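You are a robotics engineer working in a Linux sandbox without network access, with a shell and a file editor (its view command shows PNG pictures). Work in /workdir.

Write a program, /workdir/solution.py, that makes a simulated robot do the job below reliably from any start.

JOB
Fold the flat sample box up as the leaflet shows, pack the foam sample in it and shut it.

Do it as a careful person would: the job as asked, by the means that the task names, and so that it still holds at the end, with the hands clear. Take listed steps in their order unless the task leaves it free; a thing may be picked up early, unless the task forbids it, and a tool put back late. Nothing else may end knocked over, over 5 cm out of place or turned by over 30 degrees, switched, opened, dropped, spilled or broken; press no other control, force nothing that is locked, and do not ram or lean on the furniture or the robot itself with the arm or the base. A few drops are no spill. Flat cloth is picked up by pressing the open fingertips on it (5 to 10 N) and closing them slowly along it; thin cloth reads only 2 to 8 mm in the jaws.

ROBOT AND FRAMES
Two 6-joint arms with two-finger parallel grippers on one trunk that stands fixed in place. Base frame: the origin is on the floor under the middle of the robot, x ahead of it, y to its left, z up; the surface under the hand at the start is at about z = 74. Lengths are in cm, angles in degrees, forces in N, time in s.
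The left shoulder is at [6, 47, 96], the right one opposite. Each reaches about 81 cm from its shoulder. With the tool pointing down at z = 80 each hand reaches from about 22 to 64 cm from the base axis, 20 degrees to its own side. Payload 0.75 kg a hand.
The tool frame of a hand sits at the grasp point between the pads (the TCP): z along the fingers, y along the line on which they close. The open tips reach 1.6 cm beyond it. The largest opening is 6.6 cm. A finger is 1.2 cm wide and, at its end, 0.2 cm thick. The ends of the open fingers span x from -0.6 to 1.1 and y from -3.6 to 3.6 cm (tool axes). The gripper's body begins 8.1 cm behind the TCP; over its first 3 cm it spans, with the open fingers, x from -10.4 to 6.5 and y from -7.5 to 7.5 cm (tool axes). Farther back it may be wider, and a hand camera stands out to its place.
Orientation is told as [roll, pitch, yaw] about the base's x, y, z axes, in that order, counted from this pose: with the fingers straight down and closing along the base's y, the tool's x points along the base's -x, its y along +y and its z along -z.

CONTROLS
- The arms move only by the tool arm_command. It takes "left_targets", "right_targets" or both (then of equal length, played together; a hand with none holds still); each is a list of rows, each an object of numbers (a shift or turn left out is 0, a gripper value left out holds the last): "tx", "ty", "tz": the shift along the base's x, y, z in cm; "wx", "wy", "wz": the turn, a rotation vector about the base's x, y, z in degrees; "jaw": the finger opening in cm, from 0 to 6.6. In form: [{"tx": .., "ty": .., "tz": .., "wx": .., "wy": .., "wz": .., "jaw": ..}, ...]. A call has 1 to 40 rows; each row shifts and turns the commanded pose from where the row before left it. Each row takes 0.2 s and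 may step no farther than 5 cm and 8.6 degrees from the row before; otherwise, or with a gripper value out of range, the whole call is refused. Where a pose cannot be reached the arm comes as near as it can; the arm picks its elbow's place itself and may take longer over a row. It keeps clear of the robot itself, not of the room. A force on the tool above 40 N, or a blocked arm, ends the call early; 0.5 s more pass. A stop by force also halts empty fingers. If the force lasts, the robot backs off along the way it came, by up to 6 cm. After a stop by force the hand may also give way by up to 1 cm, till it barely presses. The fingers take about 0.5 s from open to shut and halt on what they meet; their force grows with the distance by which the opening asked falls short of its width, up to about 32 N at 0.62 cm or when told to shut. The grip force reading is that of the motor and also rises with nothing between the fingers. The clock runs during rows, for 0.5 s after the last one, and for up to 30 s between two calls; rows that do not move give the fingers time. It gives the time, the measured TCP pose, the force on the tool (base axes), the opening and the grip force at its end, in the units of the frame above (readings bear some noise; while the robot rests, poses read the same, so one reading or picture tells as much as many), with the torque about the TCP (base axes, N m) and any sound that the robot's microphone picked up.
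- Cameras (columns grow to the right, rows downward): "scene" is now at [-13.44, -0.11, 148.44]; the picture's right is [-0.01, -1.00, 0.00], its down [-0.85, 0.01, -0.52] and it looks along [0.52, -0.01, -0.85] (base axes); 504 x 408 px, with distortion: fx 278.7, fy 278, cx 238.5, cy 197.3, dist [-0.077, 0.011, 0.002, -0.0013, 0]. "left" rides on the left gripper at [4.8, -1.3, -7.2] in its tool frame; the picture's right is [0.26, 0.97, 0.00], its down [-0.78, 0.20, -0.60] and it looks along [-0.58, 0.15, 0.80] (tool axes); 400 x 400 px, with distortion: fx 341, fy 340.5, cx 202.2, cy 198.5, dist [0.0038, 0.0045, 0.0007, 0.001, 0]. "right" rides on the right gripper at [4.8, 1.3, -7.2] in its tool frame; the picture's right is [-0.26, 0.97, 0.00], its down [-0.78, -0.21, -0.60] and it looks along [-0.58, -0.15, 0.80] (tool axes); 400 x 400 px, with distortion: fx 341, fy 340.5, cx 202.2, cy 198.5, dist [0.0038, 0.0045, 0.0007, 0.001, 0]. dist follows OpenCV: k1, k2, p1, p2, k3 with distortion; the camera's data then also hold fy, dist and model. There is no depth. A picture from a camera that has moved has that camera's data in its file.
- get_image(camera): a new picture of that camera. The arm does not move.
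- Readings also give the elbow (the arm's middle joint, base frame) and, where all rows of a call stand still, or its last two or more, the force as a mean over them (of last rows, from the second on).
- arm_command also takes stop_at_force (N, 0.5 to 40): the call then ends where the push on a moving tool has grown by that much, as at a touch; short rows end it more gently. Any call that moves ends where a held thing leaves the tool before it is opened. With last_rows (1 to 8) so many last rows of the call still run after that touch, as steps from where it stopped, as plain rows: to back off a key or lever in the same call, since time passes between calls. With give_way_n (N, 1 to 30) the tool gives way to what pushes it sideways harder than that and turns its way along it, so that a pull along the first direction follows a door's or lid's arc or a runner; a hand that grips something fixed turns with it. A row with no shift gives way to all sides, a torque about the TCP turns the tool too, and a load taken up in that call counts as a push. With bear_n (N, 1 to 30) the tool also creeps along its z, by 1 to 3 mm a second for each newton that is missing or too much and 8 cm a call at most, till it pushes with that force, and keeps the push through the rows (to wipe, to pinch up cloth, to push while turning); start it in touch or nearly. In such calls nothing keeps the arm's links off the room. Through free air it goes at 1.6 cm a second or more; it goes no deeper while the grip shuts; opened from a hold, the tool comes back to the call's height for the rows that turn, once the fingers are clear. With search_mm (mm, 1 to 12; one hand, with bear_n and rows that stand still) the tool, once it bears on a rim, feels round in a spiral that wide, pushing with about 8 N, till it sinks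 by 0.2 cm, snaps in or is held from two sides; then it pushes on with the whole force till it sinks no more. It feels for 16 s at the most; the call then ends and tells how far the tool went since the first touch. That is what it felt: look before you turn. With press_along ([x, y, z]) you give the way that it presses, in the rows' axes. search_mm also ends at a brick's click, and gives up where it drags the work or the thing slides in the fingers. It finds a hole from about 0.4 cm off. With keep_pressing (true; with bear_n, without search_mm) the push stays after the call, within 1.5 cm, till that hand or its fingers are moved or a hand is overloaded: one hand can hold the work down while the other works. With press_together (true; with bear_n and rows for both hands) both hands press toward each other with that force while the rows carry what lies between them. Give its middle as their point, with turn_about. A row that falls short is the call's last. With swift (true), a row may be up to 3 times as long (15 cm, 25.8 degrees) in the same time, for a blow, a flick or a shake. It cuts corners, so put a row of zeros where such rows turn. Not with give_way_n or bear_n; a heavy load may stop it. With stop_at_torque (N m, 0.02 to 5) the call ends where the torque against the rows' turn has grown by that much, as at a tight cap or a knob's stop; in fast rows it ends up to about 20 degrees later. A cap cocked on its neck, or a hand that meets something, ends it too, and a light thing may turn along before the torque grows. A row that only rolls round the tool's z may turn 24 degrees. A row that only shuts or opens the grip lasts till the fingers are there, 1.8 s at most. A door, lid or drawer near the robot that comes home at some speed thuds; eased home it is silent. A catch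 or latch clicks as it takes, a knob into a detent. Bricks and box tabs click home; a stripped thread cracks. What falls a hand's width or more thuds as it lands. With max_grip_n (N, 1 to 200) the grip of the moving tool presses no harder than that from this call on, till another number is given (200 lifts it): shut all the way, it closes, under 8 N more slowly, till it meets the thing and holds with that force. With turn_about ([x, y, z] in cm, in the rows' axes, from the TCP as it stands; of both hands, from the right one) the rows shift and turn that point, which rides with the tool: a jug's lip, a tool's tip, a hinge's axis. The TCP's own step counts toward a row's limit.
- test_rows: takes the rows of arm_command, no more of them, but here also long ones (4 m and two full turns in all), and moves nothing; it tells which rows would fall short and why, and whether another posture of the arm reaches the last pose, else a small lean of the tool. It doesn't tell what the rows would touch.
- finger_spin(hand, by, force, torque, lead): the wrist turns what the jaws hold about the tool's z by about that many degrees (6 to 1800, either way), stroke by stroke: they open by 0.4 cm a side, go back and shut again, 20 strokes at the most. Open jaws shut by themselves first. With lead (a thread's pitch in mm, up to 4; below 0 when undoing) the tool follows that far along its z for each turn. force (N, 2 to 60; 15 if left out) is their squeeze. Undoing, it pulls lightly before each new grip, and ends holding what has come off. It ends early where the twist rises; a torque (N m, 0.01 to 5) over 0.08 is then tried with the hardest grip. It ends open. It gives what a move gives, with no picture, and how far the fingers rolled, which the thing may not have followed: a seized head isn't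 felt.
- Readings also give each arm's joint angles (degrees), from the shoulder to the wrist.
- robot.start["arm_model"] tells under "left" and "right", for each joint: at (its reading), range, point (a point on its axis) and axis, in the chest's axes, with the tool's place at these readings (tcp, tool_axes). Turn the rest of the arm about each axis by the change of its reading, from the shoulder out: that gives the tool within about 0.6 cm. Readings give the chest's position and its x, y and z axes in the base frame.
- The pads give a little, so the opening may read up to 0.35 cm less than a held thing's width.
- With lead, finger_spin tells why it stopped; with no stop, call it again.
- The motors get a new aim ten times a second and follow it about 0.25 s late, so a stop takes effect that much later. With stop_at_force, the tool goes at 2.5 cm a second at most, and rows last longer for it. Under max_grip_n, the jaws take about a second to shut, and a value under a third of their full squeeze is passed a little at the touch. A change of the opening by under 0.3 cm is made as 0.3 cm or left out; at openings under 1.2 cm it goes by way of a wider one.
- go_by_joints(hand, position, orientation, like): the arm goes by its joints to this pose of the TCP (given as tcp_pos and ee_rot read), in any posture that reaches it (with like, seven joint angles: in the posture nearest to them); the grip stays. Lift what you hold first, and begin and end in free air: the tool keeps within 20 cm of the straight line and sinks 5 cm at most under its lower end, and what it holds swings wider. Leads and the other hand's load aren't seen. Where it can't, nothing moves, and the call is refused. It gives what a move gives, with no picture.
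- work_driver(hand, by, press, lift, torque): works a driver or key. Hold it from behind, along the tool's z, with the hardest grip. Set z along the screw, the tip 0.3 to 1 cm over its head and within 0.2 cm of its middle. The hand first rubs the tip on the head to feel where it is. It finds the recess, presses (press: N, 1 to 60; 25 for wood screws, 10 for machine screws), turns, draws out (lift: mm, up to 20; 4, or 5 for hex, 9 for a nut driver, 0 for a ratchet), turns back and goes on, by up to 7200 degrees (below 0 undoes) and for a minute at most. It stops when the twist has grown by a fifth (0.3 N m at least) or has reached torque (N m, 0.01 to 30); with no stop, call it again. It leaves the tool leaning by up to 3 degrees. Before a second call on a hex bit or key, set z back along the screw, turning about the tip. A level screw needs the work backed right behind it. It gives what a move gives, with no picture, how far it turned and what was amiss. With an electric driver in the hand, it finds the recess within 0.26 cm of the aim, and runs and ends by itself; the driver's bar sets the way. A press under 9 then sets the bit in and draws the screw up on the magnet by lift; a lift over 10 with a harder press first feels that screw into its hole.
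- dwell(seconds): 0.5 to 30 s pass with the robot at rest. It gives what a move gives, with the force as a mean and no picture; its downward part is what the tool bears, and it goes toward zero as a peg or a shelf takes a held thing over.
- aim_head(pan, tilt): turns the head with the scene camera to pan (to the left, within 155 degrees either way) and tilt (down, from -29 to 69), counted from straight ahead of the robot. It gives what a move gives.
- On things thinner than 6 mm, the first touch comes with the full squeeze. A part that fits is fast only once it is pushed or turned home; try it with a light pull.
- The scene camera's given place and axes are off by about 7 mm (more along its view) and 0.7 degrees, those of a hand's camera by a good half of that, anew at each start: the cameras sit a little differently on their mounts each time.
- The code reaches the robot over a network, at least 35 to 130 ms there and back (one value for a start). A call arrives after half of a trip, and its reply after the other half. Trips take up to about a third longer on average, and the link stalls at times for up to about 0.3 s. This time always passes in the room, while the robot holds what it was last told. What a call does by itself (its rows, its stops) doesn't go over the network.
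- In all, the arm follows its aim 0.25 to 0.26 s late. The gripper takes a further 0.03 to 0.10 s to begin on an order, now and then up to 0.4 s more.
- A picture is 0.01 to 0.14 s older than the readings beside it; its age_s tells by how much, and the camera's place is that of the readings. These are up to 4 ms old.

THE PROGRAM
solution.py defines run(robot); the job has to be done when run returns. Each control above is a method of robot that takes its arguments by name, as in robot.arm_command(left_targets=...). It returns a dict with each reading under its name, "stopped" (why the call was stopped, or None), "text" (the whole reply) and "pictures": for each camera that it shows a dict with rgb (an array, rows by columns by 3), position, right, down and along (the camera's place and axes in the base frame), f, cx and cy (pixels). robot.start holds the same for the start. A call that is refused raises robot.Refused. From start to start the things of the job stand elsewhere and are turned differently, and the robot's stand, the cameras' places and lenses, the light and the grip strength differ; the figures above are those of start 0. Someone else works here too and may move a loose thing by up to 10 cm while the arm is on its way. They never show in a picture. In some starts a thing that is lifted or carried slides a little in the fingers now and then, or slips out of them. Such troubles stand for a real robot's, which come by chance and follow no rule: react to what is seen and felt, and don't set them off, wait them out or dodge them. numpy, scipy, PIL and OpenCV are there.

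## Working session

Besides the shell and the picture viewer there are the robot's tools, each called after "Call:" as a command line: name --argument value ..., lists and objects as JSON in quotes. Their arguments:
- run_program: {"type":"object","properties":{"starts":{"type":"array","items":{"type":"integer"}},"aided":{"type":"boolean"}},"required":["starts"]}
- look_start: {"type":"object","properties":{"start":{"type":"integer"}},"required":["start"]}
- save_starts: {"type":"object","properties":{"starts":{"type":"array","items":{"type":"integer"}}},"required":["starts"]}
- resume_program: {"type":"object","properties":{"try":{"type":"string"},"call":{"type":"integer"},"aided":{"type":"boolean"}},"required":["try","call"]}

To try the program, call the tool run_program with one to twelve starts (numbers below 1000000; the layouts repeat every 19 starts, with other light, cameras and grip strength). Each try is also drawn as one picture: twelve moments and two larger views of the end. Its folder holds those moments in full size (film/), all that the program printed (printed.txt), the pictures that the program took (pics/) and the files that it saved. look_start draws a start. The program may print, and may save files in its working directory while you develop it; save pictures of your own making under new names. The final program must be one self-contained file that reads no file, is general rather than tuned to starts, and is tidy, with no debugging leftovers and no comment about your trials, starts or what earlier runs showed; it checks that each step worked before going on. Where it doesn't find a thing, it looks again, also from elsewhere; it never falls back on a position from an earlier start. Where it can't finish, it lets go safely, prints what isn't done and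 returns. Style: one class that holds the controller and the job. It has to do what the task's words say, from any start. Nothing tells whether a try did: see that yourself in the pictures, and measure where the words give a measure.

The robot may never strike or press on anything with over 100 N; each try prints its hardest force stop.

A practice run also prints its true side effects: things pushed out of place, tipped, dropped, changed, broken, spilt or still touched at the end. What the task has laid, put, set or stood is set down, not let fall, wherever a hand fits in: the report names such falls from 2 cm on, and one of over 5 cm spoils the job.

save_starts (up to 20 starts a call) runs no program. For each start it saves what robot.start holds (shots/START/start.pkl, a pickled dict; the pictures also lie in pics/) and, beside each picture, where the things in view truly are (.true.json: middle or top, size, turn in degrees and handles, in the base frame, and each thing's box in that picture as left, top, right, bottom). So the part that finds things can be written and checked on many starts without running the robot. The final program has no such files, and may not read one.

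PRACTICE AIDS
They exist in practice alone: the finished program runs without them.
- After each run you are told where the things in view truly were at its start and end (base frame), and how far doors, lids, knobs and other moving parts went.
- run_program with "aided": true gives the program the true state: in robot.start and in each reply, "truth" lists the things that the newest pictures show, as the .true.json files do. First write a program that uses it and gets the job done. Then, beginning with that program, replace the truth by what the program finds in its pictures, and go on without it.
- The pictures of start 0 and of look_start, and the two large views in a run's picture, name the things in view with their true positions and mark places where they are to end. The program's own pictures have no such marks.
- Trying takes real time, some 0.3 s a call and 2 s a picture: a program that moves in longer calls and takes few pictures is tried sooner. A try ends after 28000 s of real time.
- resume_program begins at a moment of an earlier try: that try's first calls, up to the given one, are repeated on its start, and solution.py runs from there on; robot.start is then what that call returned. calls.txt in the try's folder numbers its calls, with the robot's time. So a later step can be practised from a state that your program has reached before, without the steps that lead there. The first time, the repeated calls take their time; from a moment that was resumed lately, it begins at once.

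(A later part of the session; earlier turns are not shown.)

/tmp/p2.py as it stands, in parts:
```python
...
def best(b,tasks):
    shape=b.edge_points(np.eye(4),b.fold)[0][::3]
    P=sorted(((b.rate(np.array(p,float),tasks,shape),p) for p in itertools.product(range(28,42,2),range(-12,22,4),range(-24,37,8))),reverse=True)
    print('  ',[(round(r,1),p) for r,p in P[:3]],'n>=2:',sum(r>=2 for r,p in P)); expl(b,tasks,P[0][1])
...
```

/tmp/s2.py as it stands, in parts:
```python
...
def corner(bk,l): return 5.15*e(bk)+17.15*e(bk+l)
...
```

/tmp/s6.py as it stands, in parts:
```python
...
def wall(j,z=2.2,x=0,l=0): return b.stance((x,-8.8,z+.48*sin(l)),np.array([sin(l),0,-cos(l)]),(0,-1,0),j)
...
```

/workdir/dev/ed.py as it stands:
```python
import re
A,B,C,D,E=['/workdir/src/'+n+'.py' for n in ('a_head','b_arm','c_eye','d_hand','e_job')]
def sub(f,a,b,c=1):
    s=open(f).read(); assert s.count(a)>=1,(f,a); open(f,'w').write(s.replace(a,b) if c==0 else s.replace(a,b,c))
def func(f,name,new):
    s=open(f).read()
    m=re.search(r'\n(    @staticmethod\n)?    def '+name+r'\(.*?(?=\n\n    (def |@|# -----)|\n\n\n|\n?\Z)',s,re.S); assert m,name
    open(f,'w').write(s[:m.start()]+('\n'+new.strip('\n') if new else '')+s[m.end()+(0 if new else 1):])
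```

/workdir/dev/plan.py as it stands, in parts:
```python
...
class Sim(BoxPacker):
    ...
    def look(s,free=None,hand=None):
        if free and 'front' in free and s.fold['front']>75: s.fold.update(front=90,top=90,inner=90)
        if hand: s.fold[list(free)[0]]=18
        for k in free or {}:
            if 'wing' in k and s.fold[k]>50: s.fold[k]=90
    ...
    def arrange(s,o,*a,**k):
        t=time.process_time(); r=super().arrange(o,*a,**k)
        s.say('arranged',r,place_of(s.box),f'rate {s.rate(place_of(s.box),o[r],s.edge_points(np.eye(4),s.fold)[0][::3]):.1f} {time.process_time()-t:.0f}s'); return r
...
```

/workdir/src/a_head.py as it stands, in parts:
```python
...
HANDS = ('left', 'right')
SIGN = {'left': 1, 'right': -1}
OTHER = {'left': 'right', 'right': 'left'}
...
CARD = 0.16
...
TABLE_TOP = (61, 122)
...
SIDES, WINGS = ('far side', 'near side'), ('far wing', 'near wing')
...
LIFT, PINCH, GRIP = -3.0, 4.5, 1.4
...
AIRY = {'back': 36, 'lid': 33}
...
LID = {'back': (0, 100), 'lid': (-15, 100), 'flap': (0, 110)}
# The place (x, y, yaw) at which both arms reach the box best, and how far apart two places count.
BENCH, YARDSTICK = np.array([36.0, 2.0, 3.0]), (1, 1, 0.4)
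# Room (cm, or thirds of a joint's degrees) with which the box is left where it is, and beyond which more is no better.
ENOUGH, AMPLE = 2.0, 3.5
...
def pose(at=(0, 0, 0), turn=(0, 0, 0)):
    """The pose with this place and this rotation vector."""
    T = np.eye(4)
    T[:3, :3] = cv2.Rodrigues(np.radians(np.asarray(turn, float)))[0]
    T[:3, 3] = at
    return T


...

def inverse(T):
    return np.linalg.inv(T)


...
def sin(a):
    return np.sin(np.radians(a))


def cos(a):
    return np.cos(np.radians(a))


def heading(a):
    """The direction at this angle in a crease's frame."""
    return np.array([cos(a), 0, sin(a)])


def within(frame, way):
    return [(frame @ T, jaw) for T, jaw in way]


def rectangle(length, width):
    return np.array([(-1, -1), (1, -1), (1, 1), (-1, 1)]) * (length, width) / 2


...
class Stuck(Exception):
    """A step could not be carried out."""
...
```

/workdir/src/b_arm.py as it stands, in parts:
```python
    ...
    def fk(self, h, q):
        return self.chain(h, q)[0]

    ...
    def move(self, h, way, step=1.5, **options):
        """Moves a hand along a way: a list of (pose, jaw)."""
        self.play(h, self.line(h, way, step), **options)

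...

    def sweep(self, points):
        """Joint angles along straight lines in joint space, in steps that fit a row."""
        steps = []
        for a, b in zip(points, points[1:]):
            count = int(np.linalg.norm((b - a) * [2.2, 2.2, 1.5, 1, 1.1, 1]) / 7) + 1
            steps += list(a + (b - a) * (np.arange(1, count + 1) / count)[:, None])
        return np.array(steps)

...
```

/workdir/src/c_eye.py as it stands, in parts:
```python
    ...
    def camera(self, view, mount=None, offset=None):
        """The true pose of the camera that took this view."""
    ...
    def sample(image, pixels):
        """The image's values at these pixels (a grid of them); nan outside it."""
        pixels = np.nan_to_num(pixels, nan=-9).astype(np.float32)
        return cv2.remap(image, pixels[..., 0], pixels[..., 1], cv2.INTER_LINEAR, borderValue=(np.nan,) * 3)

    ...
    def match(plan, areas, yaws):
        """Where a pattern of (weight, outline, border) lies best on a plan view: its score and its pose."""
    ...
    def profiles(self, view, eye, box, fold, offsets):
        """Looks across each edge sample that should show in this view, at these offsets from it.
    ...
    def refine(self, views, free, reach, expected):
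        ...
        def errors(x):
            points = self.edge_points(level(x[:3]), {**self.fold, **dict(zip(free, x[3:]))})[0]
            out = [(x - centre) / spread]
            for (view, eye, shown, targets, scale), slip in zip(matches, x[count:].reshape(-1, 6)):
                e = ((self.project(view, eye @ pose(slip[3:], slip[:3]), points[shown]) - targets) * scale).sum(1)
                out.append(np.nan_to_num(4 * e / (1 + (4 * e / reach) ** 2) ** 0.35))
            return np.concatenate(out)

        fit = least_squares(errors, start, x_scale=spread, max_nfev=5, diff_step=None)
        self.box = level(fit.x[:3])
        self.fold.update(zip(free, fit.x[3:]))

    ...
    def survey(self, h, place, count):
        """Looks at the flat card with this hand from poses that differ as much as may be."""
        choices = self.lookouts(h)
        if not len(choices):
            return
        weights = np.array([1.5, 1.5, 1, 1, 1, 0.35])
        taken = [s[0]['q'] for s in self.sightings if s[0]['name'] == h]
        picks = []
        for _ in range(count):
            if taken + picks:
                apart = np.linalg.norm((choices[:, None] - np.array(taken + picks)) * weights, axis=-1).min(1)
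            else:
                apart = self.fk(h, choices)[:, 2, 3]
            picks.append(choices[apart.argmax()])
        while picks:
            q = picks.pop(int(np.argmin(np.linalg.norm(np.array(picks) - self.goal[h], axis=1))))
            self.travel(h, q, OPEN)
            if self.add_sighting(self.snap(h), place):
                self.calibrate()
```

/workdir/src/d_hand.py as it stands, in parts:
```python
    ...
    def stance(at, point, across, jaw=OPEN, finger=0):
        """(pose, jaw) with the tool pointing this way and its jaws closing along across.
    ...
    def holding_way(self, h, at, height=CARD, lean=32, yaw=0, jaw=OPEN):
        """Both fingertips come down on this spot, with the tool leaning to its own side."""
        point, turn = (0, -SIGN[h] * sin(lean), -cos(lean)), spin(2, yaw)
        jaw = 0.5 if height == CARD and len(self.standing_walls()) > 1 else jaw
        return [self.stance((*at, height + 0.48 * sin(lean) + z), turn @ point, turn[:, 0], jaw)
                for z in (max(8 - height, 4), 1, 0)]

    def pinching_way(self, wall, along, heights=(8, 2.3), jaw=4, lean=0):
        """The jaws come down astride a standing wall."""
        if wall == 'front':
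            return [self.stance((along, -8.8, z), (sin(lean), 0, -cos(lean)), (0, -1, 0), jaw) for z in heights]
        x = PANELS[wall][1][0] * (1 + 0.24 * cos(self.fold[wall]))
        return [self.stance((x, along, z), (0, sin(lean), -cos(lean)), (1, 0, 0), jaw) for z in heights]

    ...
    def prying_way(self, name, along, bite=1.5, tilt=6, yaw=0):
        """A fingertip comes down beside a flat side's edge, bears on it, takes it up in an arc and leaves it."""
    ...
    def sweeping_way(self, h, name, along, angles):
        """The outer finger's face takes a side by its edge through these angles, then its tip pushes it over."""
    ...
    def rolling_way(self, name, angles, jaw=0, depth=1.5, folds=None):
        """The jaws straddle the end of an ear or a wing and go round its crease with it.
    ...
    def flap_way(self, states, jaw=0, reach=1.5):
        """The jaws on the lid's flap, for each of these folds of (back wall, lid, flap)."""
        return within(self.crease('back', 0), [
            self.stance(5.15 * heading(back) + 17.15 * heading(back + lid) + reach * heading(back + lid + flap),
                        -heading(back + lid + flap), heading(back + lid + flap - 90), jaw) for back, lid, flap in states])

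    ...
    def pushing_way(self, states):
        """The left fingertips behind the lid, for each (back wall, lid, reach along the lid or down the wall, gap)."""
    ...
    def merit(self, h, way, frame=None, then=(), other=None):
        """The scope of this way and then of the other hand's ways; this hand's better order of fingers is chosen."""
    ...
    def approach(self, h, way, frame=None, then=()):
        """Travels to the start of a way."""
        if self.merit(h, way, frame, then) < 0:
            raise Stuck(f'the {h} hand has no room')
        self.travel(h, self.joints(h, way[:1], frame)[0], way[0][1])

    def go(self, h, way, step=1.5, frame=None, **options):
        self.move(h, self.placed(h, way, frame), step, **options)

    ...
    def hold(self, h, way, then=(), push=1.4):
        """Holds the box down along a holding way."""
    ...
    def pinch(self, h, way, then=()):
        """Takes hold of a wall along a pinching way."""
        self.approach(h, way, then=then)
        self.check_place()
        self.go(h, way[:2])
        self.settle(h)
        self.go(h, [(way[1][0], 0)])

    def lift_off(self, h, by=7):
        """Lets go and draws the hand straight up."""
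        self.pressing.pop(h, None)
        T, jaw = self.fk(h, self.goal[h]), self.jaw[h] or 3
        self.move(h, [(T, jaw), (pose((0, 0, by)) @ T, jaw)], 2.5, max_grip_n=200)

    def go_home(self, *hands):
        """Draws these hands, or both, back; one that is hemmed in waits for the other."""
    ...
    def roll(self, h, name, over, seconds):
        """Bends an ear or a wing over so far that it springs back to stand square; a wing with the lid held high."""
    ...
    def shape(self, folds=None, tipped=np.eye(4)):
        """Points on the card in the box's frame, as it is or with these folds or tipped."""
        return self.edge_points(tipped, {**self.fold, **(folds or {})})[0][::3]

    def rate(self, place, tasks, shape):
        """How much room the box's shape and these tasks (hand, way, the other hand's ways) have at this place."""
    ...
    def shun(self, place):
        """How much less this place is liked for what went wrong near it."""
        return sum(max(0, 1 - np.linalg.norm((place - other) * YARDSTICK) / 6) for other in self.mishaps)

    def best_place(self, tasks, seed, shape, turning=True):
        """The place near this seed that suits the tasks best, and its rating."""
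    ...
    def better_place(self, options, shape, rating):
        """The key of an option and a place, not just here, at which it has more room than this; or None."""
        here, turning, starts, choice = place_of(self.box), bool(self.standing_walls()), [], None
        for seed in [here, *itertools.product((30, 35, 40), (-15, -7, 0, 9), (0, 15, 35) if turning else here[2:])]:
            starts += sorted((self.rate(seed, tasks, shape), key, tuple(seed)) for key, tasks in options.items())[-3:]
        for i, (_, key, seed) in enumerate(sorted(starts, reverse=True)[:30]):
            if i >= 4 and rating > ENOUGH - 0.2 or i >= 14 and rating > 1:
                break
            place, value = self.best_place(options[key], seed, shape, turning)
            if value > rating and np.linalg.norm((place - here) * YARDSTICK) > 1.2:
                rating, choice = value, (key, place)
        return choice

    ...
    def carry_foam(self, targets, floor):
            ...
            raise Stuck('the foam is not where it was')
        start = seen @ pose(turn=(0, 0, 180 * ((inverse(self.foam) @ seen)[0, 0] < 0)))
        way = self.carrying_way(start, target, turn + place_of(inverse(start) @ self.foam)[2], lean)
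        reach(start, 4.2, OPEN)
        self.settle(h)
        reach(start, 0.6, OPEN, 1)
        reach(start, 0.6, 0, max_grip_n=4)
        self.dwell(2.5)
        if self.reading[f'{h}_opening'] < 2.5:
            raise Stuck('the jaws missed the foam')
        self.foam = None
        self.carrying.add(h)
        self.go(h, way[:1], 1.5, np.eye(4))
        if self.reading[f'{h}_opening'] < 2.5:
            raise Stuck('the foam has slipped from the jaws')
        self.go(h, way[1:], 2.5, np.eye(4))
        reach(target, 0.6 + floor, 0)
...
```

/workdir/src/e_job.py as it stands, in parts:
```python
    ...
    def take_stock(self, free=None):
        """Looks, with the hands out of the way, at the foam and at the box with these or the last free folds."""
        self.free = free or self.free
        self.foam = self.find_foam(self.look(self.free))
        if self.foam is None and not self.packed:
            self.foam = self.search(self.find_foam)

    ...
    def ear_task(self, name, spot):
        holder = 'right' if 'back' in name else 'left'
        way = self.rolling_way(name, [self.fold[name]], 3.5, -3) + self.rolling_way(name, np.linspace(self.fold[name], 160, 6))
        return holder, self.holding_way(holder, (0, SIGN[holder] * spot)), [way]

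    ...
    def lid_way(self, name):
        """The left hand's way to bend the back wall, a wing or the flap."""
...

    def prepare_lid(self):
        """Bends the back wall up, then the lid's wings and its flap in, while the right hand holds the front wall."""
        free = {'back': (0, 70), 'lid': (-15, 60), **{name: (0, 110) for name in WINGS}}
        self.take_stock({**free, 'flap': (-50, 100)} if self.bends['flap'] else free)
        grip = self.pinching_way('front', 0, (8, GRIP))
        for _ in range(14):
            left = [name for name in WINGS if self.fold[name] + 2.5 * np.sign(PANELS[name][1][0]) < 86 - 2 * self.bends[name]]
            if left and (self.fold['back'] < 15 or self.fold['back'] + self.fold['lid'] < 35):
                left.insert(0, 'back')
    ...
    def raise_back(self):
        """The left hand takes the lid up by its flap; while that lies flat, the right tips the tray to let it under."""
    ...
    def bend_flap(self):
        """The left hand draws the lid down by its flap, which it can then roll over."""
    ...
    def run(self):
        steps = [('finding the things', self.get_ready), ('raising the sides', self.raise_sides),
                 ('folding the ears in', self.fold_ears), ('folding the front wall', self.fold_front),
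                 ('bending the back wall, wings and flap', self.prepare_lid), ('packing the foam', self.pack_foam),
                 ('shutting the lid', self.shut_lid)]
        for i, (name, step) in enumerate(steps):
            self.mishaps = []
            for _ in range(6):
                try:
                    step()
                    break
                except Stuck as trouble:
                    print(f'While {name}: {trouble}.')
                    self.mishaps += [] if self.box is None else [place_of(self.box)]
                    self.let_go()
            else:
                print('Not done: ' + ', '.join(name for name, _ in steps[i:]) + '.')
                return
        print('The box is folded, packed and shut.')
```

```bash
cd /workdir && grep -h "STOPPED" runs/08[2-6]*/out.txt | sed 's/#[0-9]*//' | cut -c1-110 | sort | uniq -c; grep -l "left the tool" runs/08[2-6]*/out.txt; for r in runs/08[56]*; do echo "$r $(grep -E 'carry_foam|reach' $r/trace.txt | grep -oE ' j[0-9.]+' | tr -d 'j\n')"; done | cut -c6-220
```

```text
      1   STOPPED stopped in row 1 (left hand): the force on the tool passed its limit at 40 N (the readings are from 
      1   STOPPED stopped in row 14 (right hand): the force on the tool passed its limit at 48 N (the readings are fro
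      1   STOPPED stopped in row 15 (right hand): the force on the tool passed its limit at 48 N (the readings are fro
      1   STOPPED stopped in row 15 (right hand): the force on the tool passed its limit at 49 N (the readings are fro
      1   STOPPED stopped in row 2 (left hand): the force on the tool passed its limit at 45 N (the readings are from 
      1   STOPPED stopped in row 25 (left hand): the force on the tool passed its limit at 48 N (the readings are from
      3   STOPPED stopped in row 3 (left hand): the force on the tool passed its limit at 40 N (the readings are from 
      5   STOPPED stopped in row 5 (left hand): the force on the tool passed its limit at 40 N (the readings are from 
      1   STOPPED stopped in row 7 (left hand): the force on the tool passed its limit at 40 N (the readings are from 
085_start38  6.6 6.6 6.6 5.34 4.2 4.2 4.2 4.2 4.2 4.2 6.6 6.6 6.6 6.6 6.6 6.6 6.6 6.6 5.28 4.14 4.14 4.14 4.14 4.17 4.14 6.6 6.6 6.6 6.6 6.6 6.6 5.31 4.23 4.23 4.23 6.6 6.6
085_start40  6.6 6.6 6.6 6.6 5.53 4.2 4.2 4.25 4.19 6.59 6.59 6.6 6.6 6.6 6.6
085_start42  6.6 6.6 6.6 6.6 6.6 6.6 5.28 4.08 4.08 4.12 6.56 6.56 6.6 6.6 6.6 6.6 6.6 6.6 5.48 4.18 4.18 4.18 4.2 4.18 4.18 6.6 6.6
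085_start43  6.6 6.6 6.6 6.6 6.6 5.36 4.13 4.13 4.13 6.6 6.6
085_start44  6.59 6.59 6.59 6.59 5.25 4.19 4.19 4.22 4.19 4.19 4.19 6.59 6.59 6.59 6.59 6.59 6.59 6.59 6.59 5.22 4.26 4.26 4.29 4.26 4.26 4.26 6.56 6.56 6.56 6.56 6.56 6.56 6.56 6.56 5.28 4.29 4.29 4.29 4.29 4.29 4.
085_start45  6.6 6.6 6.6 6.6 5.41 4.42 4.42 4.42 4.46 4.42 4.42 6.6 6.6 6.6 6.6 6.6 6.6 6.6 5.35 4.36 4.36 4.36 6.57 6.57
085_start47  6.6 6.6 6.6 6.6 6.6 6.6 5.7 4.1 4.1 4.21 4.1 4.1 4.1 6.6 6.6 6.6 6.6 6.6 6.6 6.6 6.6 5.32 4.12 4.12 4.12 4.12 4.12 6.6 6.6
085_start48  6.6 6.6 6.6 5.36 4.4 4.4 4.4 6.6 6.6 6.6 6.6 6.6 6.6 6.6 6.6 6.6 5.56 4.32 4.32 4.32 4.32 6.6 6.6
086_start40  6.6 6.6 6.6 6.6 5.29 3.89 3.89 3.9 3.89 3.89 3.89 6.59 6.59 6.6 6.6 6.6 5.49 4.06 4.06 4.06 4.06 4.06 4.07 6.57 6.57
086_start42  6.6 6.6 6.6 5.54 4.18 4.18 4.2 4.18 4.18 4.18 6.6 6.6 6.6 6.6 6.6 6.6 6.6 6.6 5.28 4.18 4.18 4.18 4.18 6.6 6.6
086_start43  6.6 6.6 6.6 6.6 6.6 6.6 5.3 3.71 3.71 3.71 3.72 6.6 6.6 6.6 6.6 6.6 5.3 4.52 4.52 4.54 4.52 4.52 6.6 6.6
086_start46  6.6 6.6 6.6 6.6 5.29 4.21 4.21 4.21 4.21 4.21 6.6 6.6 6.6 6.6 6.6 5.08 4.05 4.05 4.05 4.05 4.05 4.05 6.6 6.6 6.6 6.6 6.6 5.29 4.21 4.21 4.21 4.21 4.21 4.21 6.6 6.6 6.6 6.6 6.6 5.52 4.62 4.62 4.62 6.6 6.
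086_start49  6.6 6.6 6.6 5.3 4.2 4.2 4.2 4.2 6.6 6.6 6.6 6.6 6.6 5.35 4.15 4.12 4.15 6.6 6.6
086_start52  6.6 6.6 6.6 6.6 5.2 3.94 3.94 3.94 3.94 3.94 3.94 6.6 6.6 6.6 6.6 6.6 6.6 6.6 6.6 5.48 4.12 4.12 4.12 6.6 6.6
086_start53  6.6 6.6 6.6 5.24 4.3 4.3 4.3 4.28 4.28 4.28 6.58 6.58 6.6 6.6 6.6 6.6 6.6 6.6 5.29 4.09 4.09 4.09 4.09 4.09 4.09 6.6 6.6
086_start55  6.59 6.59 6.59 6.59 5.57 4.37 4.3 4.35 4.3 4.3 4.3 6.59 6.59 6.54 6.54 6.54 6.54 6.54 5.2 4.74 4.26 4.27 4.29 4.3 6.59 6.59
086_start56  6.6 6.6 6.6 6.6 6.6 6.6 5.18 4.22 4.22 4.22 4.22 6.6 6.6 6.6 6.6 6.6 5.55 4.53 4.53 4.59 4.56 4.59 4.53 6.6 6.6
086_start58  6.6 6.6 6.6 6.6 5.28 4.08 4.08 4.12 4.08 6.6 6.6 6.6 6.6 6.6 6.6 6.6 6.6 6.6 5.52 4.3 4.3 4.3 4.3 6.6 6.6 6.6 6.6 6.6 6.6 6.6 6.6 5.16 4.22 4.22 4.24 4.24 4.22 4.22 6.6 6.6
086_start60  6.6 6.6 6.6 6.6 5.28 4.08 4.08 4.08 4.08 6.58 6.58 6.58 6.58 6.58 6.58 6.58 6.58 5.15 4.19 4.21 4.21 4.21 4.21 4.19 6.6 6.6 6.6 6.6 6.6 6.6 6.6 5.3 4.21 4.21 4.21 4.21 4.24 4.21 6.6 6.6
086_start69  6.6 6.6 6.6 6.6 5.21 4.43 4.43 4.43 4.43 6.6 6.6 6.6 6.6 6.6 6.6 6.6 6.6 5.3 4.19 4.19 4.22 4.19 4.19 4.19 6.6 6.6 6.6 6.6 6.6 6.6 6.6 6.6 5.49 4.09 4.09 4.09 4.09 4.09 4.09 6.6 6.6
```

```bash
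cd /workdir && cat src/*.py > /tmp/all.py && awk 'length>120{print FILENAME":"FNR": "$0}' src/*.py | sed 's/src\///; s/:  */: /' ; python3 - <<'EOF'
import re,ast
s=open('/tmp/all.py').read(); t=ast.parse(s)
names=set()
for n in ast.walk(t):
    if isinstance(n,ast.FunctionDef): names.add(n.name); names|={a.arg for a in n.args.args}
    if isinstance(n,ast.Name) and isinstance(n.ctx,ast.Store): names.add(n.id)
    if isinstance(n,ast.Attribute) and isinstance(n.ctx,ast.Store): names.add(n.attr)
print([n for n in names if len(re.findall(r'\b'+n+r'\b',s))<2])
for f in ast.walk(t):
    if isinstance(f,ast.FunctionDef):
        st={n.id for n in ast.walk(f) if isinstance(n,ast.Name) and isinstance(n.ctx,ast.Store)}|{a.arg for a in f.args.args}
        ld={n.id for n in ast.walk(f) if isinstance(n,ast.Name) and isinstance(n.ctx,ast.Load)}
        if st-ld-{'_'}: print(f.name,st-ld-{'_'})
EOF
```

```text
b_arm.py:44: """How many degrees a run of joint angles keeps from the limits, a stretched or folded arm and a straight wrist."""
b_arm.py:200: gaps.append(2 * (np.linalg.norm(centres[:, :, None] - theirs[:, None], axis=-1) - radii[:, None] - sizes - 1))
c_eye.py:155: _, table = self.match(shown * np.where(top, 1, -0.5 * bright), [(1, rectangle(*TABLE_TOP), 0)], np.arange(-70, 71, 1.5))
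c_eye.py:249: shown = np.flatnonzero((first[0] == self.owners) & np.isfinite(depth[0]) & np.where(rim, backed, np.abs(contrast) > 0.35))
c_eye.py:254: (kind, red, light), (kind_out, red_out, light_out) = (np.moveaxis(self.sample(view['cues'], p), -1, 0) for p in pixels)
c_eye.py:262: return np.concatenate([np.clip(2 * self.profiles(view, self.camera(view), box, fold, (-slack, 0, slack))[2].max(1),
c_eye.py:274: found = (peak[:, 0] > 0.35) & (weights[:, [0, -1]].max(1) < 0.2 * peak[:, 0]) & np.isfinite(pixels).all((1, 2))
c_eye.py:282: spread = np.r_[2, 2, 8, [12] * len(free), *[([0.4] * 3 + [0.15] * 3) if v['name'] in HANDS else [0.01] * 6 for v in views]]
c_eye.py:374: dark = cv2.morphologyEx((light < 0.45 * np.median(light[:200])).astype(np.uint8), cv2.MORPH_OPEN, np.ones((3, 3)))
d_hand.py:91: """In the front crease's frame: a spot on the outer face of the inner wall, folded so far from the front wall."""
d_hand.py:123: -heading(back + lid + flap), heading(back + lid + flap - 90), jaw) for back, lid, flap in states])
d_hand.py:127: spots = [(6, 12.5, 9), (6, 12, 3), (6, 7.8, 3), (6, 12, 3), (-6, 12, 3), (-6, 7.8, 3), (-6, 12, 3), (-6, 12.5, 9)]
d_hand.py:137: return self.flap_way([(30, 10, 10), (60, 10, 5), (80, 8, 2), (92, 3, 0), (60, 30, 0), (40, 55, 0), (27, 73, -5)])
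d_hand.py:151: states = [(back, lid, 21, 0), (back, lid, 19.3, 3), (back, lid, 15.8, 1.8)] if back + lid < 75 else [(44, 36, 12, 2.5)]
d_hand.py:157: return self.pushing_way([(87, 34, -1.1, 0), (87, 34, -0.3, 0), (89, 36, 0.8, 0.15), (90, 42, 2, 0), (90, 50, 4, 0),
d_hand.py:166: self.stance(5.15 * heading(90) + 14.15 * heading(90 + lid) + CARD / 2 * heading(lid) + gap * heading(75 + lean),
d_hand.py:171: return [self.stance((0, 0, z + 0.48 * abs(sin(lean))), (sin(lean), 0, -cos(lean)), (0, 1, 0), jaw) for z in heights]
d_hand.py:211: """Looks where the box is and how the free folds (name: range) stand; if it fits badly, also from other guesses."""
d_hand.py:213: guesses = [{}] + [{name: low + f * (high - low) for name, (low, high) in free.items()} for f in (0.2, 0.4, 0.7, 0.9) if free]
d_hand.py:347: return self.rate(place, tasks, shape) - self.shun(place) - 0.015 * np.linalg.norm((place - BENCH) * YARDSTICK)
d_hand.py:405: for h, y, lean, yaw in itertools.product(HANDS, (4, 0) if walls else (4, 11, 0, -6, -11), (30, 12, -15), (0, -35, 35)):
d_hand.py:424: way = way + [(B @ way[-1][0], 0 if pinched else way[-1][1]) for B in stations] + within(stations[-1], way[:1])
d_hand.py:505: """The first of these poses to which a hand can bring the foam with ease, or else the best: (pose, hand, lean, turn)."""
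e_job.py:75: pin = within(pose((-12.6, -SIGN[h] * 3, 0), (0, inward, 0)), self.holding_way(OTHER[h], (0, 0), CARD, 20, 0, 1.3))
e_job.py:95: way = self.prying_way(name, SIGN[h] * along)[::2] + self.sweeping_way(h, name, SIGN[h] * along, (60, 90, 125, over))
e_job.py:121: way = self.rolling_way(name, [self.fold[name]], 3.5, -3) + self.rolling_way(name, np.linspace(self.fold[name], 160, 6))
e_job.py:257: left = [name for name in WINGS if self.fold[name] + 2.5 * np.sign(PANELS[name][1][0]) < 86 - 2 * self.bends[name]]
e_job.py:261: if self.jaw['right'] == 0 and (not left or min(self.merit('left', way) for way in self.lid_way(left[0])) < 1.5):
e_job.py:271: low = self.shape({'back': 10, 'lid': 0} if left[0] == 'back' else {'back': 20, 'lid': 2} if 'flap' in left[0] else AIRY)
e_job.py:329: self.go('left', self.flap_way([(22, 6, 100)] + end, 0, 2.2) + self.flap_way(end, 3, 2.2) + self.flap_way(end, 3, 7))
e_job.py:351: """Looks how far the lid has gone over, from 0 to 180; while the foam shows, no fit of a shut one is believed."""
e_job.py:380: self.arrange({'shut': [('right', hold, [stand + tilt]), ('left', stand + tilt, [corner[:2]]), ('right', corner, [])]})
e_job.py:417: self.move(h, [(T, jaw), (pose((0, 0, 1.5 + rise)) @ T @ pose((0, 0, rise - 6)), jaw)], max_grip_n=200)
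['__init__']
sweep {'self'}
```

```bash
cd /workdir && cp -r src /tmp/src_pre_tidy && cat > /tmp/e9.py <<'EOF'
exec(open('/workdir/dev/ed.py').read())
sub(B,'"""How many degrees a run of joint angles keeps from the limits, a stretched or folded arm and a straight wrist."""','"""How many degrees these joint angles keep from the limits, a stretched or folded arm, a straight wrist."""')
sub(B,"""            gaps.append(2 * (np.linalg.norm(centres[:, :, None] - theirs[:, None], axis=-1) - radii[:, None] - sizes - 1))
""","""            apart = np.linalg.norm(centres[:, :, None] - theirs[:, None], axis=-1)
            gaps.append(2 * (apart - radii[:, None] - sizes - 1))
""")
sub(B,"    def sweep(self, points):","    @staticmethod\n    def sweep(points):")
sub(C,"""        _, table = self.match(shown * np.where(top, 1, -0.5 * bright), [(1, rectangle(*TABLE_TOP), 0)], np.arange(-70, 71, 1.5))
""","""        _, table = self.match(shown * np.where(top, 1, -0.5 * bright), [(1, rectangle(*TABLE_TOP), 0)],
                              np.arange(-70, 71, 1.5))
""")
sub(C,"""        shown = np.flatnonzero((first[0] == self.owners) & np.isfinite(depth[0]) & np.where(rim, backed, np.abs(contrast) > 0.35))
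""","""        foremost = (first[0] == self.owners) & np.isfinite(depth[0])
        shown = np.flatnonzero(foremost & np.where(rim, backed, np.abs(contrast) > 0.35))
""")
sub(C,"""        (kind, red, light), (kind_out, red_out, light_out) = (np.moveaxis(self.sample(view['cues'], p), -1, 0) for p in pixels)
""","""        kind, red, light = np.moveaxis(self.sample(view['cues'], pixels[0]), -1, 0)
        kind_out, red_out, light_out = np.moveaxis(self.sample(view['cues'], pixels[1]), -1, 0)
""")
sub(C,"""        return np.concatenate([np.clip(2 * self.profiles(view, self.camera(view), box, fold, (-slack, 0, slack))[2].max(1),
                                       -1, 1) for view in views])
""","""        marks = [self.profiles(view, self.camera(view), box, fold, (-slack, 0, slack))[2].max(1) for view in views]
        return np.clip(2 * np.concatenate(marks), -1, 1)
""")
sub(C,"""            found = (peak[:, 0] > 0.35) & (weights[:, [0, -1]].max(1) < 0.2 * peak[:, 0]) & np.isfinite(pixels).all((1, 2))
""","""            found = (peak[:, 0] > 0.35) & (weights[:, [0, -1]].max(1) < 0.2 * peak[:, 0])
            found &= np.isfinite(pixels).all((1, 2))
""")
sub(C,"""        spread = np.r_[2, 2, 8, [12] * len(free), *[([0.4] * 3 + [0.15] * 3) if v['name'] in HANDS else [0.01] * 6 for v in views]]
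""","""        slips = [[0.4] * 3 + [0.15] * 3 if view['name'] in HANDS else [0.01] * 6 for view in views]
        spread = np.concatenate([(2, 2, 8), [12] * len(free), *slips])
""")
sub(C,"max_nfev=5, diff_step=None)","max_nfev=5)")
sub(C,"""        dark = cv2.morphologyEx((light < 0.45 * np.median(light[:200])).astype(np.uint8), cv2.MORPH_OPEN, np.ones((3, 3)))
""","""        dark = cv2.morphologyEx(np.uint8(light < 0.45 * np.median(light[:200])), cv2.MORPH_OPEN, np.ones((3, 3)))
""")
sub(D,'''"""In the front crease's frame: a spot on the outer face of the inner wall, folded so far from the front wall."""''','''"""In the front crease's frame: a spot on the inner wall's outer face, with the two walls folded so."""''')
sub(D,"""                        -heading(back + lid + flap), heading(back + lid + flap - 90), jaw) for back, lid, flap in states])""","""                        -heading(back + lid + flap), heading(back + lid + flap - 90), jaw)
            for back, lid, flap in states])""")
sub(D,"""        spots = [(6, 12.5, 9), (6, 12, 3), (6, 7.8, 3), (6, 12, 3), (-6, 12, 3), (-6, 7.8, 3), (-6, 12, 3), (-6, 12.5, 9)]
""","""        spots = [(6, 12.5, 9), *((x, y, 3) for x in (6, -6) for y in (12, 7.8, 12)), (-6, 12.5, 9)]
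""")
sub(D,"""        return self.flap_way([(30, 10, 10), (60, 10, 5), (80, 8, 2), (92, 3, 0), (60, 30, 0), (40, 55, 0), (27, 73, -5)])""","""        return self.flap_way([(30, 10, 10), (60, 10, 5), (80, 8, 2), (92, 3, 0),
                              (60, 30, 0), (40, 55, 0), (27, 73, -5)])""")
sub(D,"""        states = [(back, lid, 21, 0), (back, lid, 19.3, 3), (back, lid, 15.8, 1.8)] if back + lid < 75 else [(44, 36, 12, 2.5)]
""","""        catch = [(back, lid, 21, 0), (back, lid, 19.3, 3), (back, lid, 15.8, 1.8)]
        states = catch if back + lid < 75 else [(44, 36, 12, 2.5)]
""")
sub(D,"""        return self.pushing_way([(87, 34, -1.1, 0), (87, 34, -0.3, 0), (89, 36, 0.8, 0.15), (90, 42, 2, 0), (90, 50, 4, 0),
                                 (90, 56, 6, 0), (90, 63, 7, 0)])""","""        return self.pushing_way([(87, 34, -1.1, 0), (87, 34, -0.3, 0), (89, 36, 0.8, 0.15), (90, 42, 2, 0),
                                 (90, 50, 4, 0), (90, 56, 6, 0), (90, 63, 7, 0)])""")
sub(D,"""            self.stance(5.15 * heading(90) + 14.15 * heading(90 + lid) + CARD / 2 * heading(lid) + gap * heading(75 + lean),
""","""            self.stance((0, 0, 5.15) + 14.15 * heading(90 + lid) + CARD / 2 * heading(lid) + gap * heading(75 + lean),
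""")
sub(D,"""        return [self.stance((0, 0, z + 0.48 * abs(sin(lean))), (sin(lean), 0, -cos(lean)), (0, 1, 0), jaw) for z in heights]""","""        point = (sin(lean), 0, -cos(lean))
        return [self.stance((0, 0, z + 0.48 * abs(sin(lean))), point, (0, 1, 0), jaw) for z in heights]""")
sub(D,'''"""Looks where the box is and how the free folds (name: range) stand; if it fits badly, also from other guesses."""''','''"""Looks where the box is and how the free folds (name: range) stand, and gives the scene view.

        A poor fit is tried again from other guesses.
        """''')
sub(D,"""        guesses = [{}] + [{name: low + f * (high - low) for name, (low, high) in free.items()} for f in (0.2, 0.4, 0.7, 0.9) if free]
""","""        guesses = [{}] + [{name: low + f * (high - low) for name, (low, high) in free.items()}
                          for f in (0.2, 0.4, 0.7, 0.9) if free]
""")
sub(D,"""            return self.rate(place, tasks, shape) - self.shun(place) - 0.015 * np.linalg.norm((place - BENCH) * YARDSTICK)
""","""            return self.rate(place, tasks, shape) - self.shun(place) - 0.015 * apart(place, BENCH)
""")
sub(D,"np.linalg.norm((place - other) * YARDSTICK)","apart(place, other)")
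sub(D,"np.linalg.norm((place - here) * YARDSTICK) > 1.2","apart(place, here) > 1.2")
sub(A,"""# The place (x, y, yaw) at which both arms reach the box best, and how far apart two places count.
BENCH, YARDSTICK = np.array([36.0, 2.0, 3.0]), (1, 1, 0.4)""","""# The place (x, y, yaw) at which both arms reach the box best.
BENCH = np.array([36.0, 2.0, 3.0])""")
sub(A,"""def inverse(T):""",'''def apart(place, other):
    """How far two places are apart, with ten degrees counted as 4 cm."""
    return np.linalg.norm((place - other) * (1, 1, 0.4))


def inverse(T):''')
sub(B,"""            apart = np.linalg.norm(centres[:, :, None] - theirs[:, None], axis=-1)
            gaps.append(2 * (apart - radii""","""            distances = np.linalg.norm(centres[:, :, None] - theirs[:, None], axis=-1)
            gaps.append(2 * (distances - radii""")
sub(C,"apart = np.linalg.norm((choices","novelty = np.linalg.norm((choices"); sub(C,"apart = self.fk(h, choices)","novelty = self.fk(h, choices)"); sub(C,"choices[apart.argmax()]","choices[novelty.argmax()]")
sub(D,"""        for h, y, lean, yaw in itertools.product(HANDS, (4, 0) if walls else (4, 11, 0, -6, -11), (30, 12, -15), (0, -35, 35)):
""","""        spots = (4, 0) if walls else (4, 11, 0, -6, -11)
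        for h, y, lean, yaw in itertools.product(HANDS, spots, (30, 12, -15), (0, -35, 35)):
""")
sub(D,"""                    way = way + [(B @ way[-1][0], 0 if pinched else way[-1][1]) for B in stations] + within(stations[-1], way[:1])
""","""                    pull = [(B @ way[-1][0], 0 if pinched else way[-1][1]) for B in stations]
                    way = way + pull + within(stations[-1], way[:1])
""")
sub(D,'''"""The first of these poses to which a hand can bring the foam with ease, or else the best: (pose, hand, lean, turn)."""''','''"""(pose, hand, lean, turn) for the first of these poses that is easy to bring the foam to, or the best."""''')
sub(E,"""            pin = within(pose((-12.6, -SIGN[h] * 3, 0), (0, inward, 0)), self.holding_way(OTHER[h], (0, 0), CARD, 20, 0, 1.3))
""","""            spot = pose((-12.6, -SIGN[h] * 3, 0), (0, inward, 0))
            pin = within(spot, self.holding_way(OTHER[h], (0, 0), CARD, 20, 0, 1.3))
""")
sub(E,"""            way = self.prying_way(name, SIGN[h] * along)[::2] + self.sweeping_way(h, name, SIGN[h] * along, (60, 90, 125, over))
            options[h, SIGN[h] * along, spot] =""","""            along *= SIGN[h]
            way = self.prying_way(name, along)[::2] + self.sweeping_way(h, name, along, (60, 90, 125, over))
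            options[h, along, spot] =""")
sub(E,"""        holder = 'right' if 'back' in name else 'left'
        way = self.rolling_way(name, [self.fold[name]], 3.5, -3) + self.rolling_way(name, np.linspace(self.fold[name], 160, 6))
""","""        holder, start = 'right' if 'back' in name else 'left', self.fold[name]
        way = self.rolling_way(name, [start], 3.5, -3) + self.rolling_way(name, np.linspace(start, 160, 6))
""")
func(E,'prepare_lid','''
    def lid_work(self):
        """The panels of the lid's end that are still to be bent, in their order."""
        # The scene camera makes the near wing look a little farther in than it is, and the far one less.
        left = [name for name, skew in zip(WINGS, (2.5, -2.5)) if self.fold[name] + skew < 86 - 2 * self.bends[name]]
        if left and (self.fold['back'] < 15 or self.fold['back'] + self.fold['lid'] < 35):
            left.insert(0, 'back')
        return left + ['flap'] * int(self.fold['flap'] < 52)

    def prepare_lid(self):
        """Bends the back wall up, then the lid's wings and its flap in, while the right hand holds the front wall."""
        free = {'back': (0, 70), 'lid': (-15, 60), **{name: (0, 110) for name in WINGS}}
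        self.take_stock({**free, 'flap': (-50, 100)} if self.bends['flap'] else free)
        grip = self.pinching_way('front', 0, (8, GRIP))
        for _ in range(14):
            left, holding = self.lid_work(), self.jaw['right'] == 0
            if holding and (not left or min(self.merit('left', way) for way in self.lid_way(left[0])) < 1.5):
                self.go_home('left')
                self.lift_off('right')
                self.go_home()
                self.take_stock()
                continue
            if not left:
                return
            if not holding:
                tasks = [('right', grip, [way for name in left for way in self.lid_way(name)])]
                low = self.shape({'back': {'back': 10, 'lid': 0}, 'flap': {'back': 20, 'lid': 2}}.get(left[0], AIRY))
                if self.best_place(tasks, BENCH, low)[1] < ENOUGH - 0.2:
                    tasks = [('right', grip, self.lid_way(left[0]))]
                self.arrange({'lid': tasks}, low)
                self.pinch(*tasks[0])
            if left[0] == 'back':
                self.raise_back()
            elif left[0] == 'flap':
                self.bend_flap()
            else:
                self.roll('left', left[0], 163 + 3 * min(self.bends[left[0]], 2), 4)
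            self.look(self.free)
        raise Stuck('the wings and the flap do not stay in')
''')
sub(E,"""        self.go('left', self.flap_way([(22, 6, 100)] + end, 0, 2.2) + self.flap_way(end, 3, 2.2) + self.flap_way(end, 3, 7))""","""        leave = self.flap_way(end, 3, 2.2) + self.flap_way(end, 3, 7)
        self.go('left', self.flap_way([(22, 6, 100)] + end, 0, 2.2) + leave)""")
sub(E,'''"""Looks how far the lid has gone over, from 0 to 180; while the foam shows, no fit of a shut one is believed."""''','''"""Looks how far the lid has gone over, from 0 to 180; it cannot be shut while the foam shows."""''')
sub(E,"""        self.arrange({'shut': [('right', hold, [stand + tilt]), ('left', stand + tilt, [corner[:2]]), ('right', corner, [])]})
        self.hold('right', hold, [stand + tilt], 2.3)
        self.approach('left', stand + tilt, then=[corner[:2]])
""","""        tasks = [('right', hold, [stand + tilt]), ('left', stand + tilt, [corner[:2]]), ('right', corner, [])]
        self.arrange({'shut': tasks})
        self.hold(*tasks[0], 2.3)
        self.approach('left', stand + tilt, then=[corner[:2]])
""")
sub(E,"""                        self.move(h, [(T, jaw), (pose((0, 0, 1.5 + rise)) @ T @ pose((0, 0, rise - 6)), jaw)], max_grip_n=200)
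""","""                        back = pose((0, 0, 1.5 + rise)) @ T @ pose((0, 0, rise - 6))
                        self.move(h, [(T, jaw), (back, jaw)], max_grip_n=200)
""")
sub(E,"""                except Stuck as trouble:
                    print(f'While""","""                except (Stuck, ValueError, cv2.error) as trouble:
                    print(f'While""")
sub(D,"_opening'] < 2.5","_opening'] < 1.5",0)
EOF
python3 /tmp/e9.py && cat src/*.py | awk 'length>120' ; cat src/*.py > /tmp/all.py; python3 -m py_compile /tmp/all.py; grep -n "within" src/*.py | grep -v "within(" | cut -c1-140; grep -n "YARDSTICK" src/*.py dev/*.py | head
```

```text
src/b_arm.py:168:    def settle(self, h, within=0.13):
src/b_arm.py:170:            if np.linalg.norm(self.miss(h)) > within:
src/c_eye.py:48:        within = (met @ np.swapaxes(self.sides, 1, 2)).max(-1) <= 0
src/c_eye.py:49:        return np.where(within & (far > 0), far, np.inf).T
src/c_eye.py:158:        within = (np.abs(carry(inverse(table), PLAN)[..., :2]) < np.subtract(TABLE_TOP, 6) / 2).all(-1)
src/c_eye.py:159:        score, leaflet = self.match(top - 1.0 * (bright & within & (grey > 0.5)), foot,
src/c_eye.py:227:        """How far these points lie within the table's edges."""
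src/c_eye.py:264:        """For each edge sample in these views, how well it is borne out within the slack: from -1 to 1."""
src/c_eye.py:269:        """Moves the box and its free folds so that their edges meet those found within reach in the views."""
src/c_eye.py:320:        """Where the card meets the table within reach (pixels) of these points, along the outline's normals."""
src/d_hand.py:489:        """Sets the foam down out of this zone, if it can also out of a later one and within easy reach.
```

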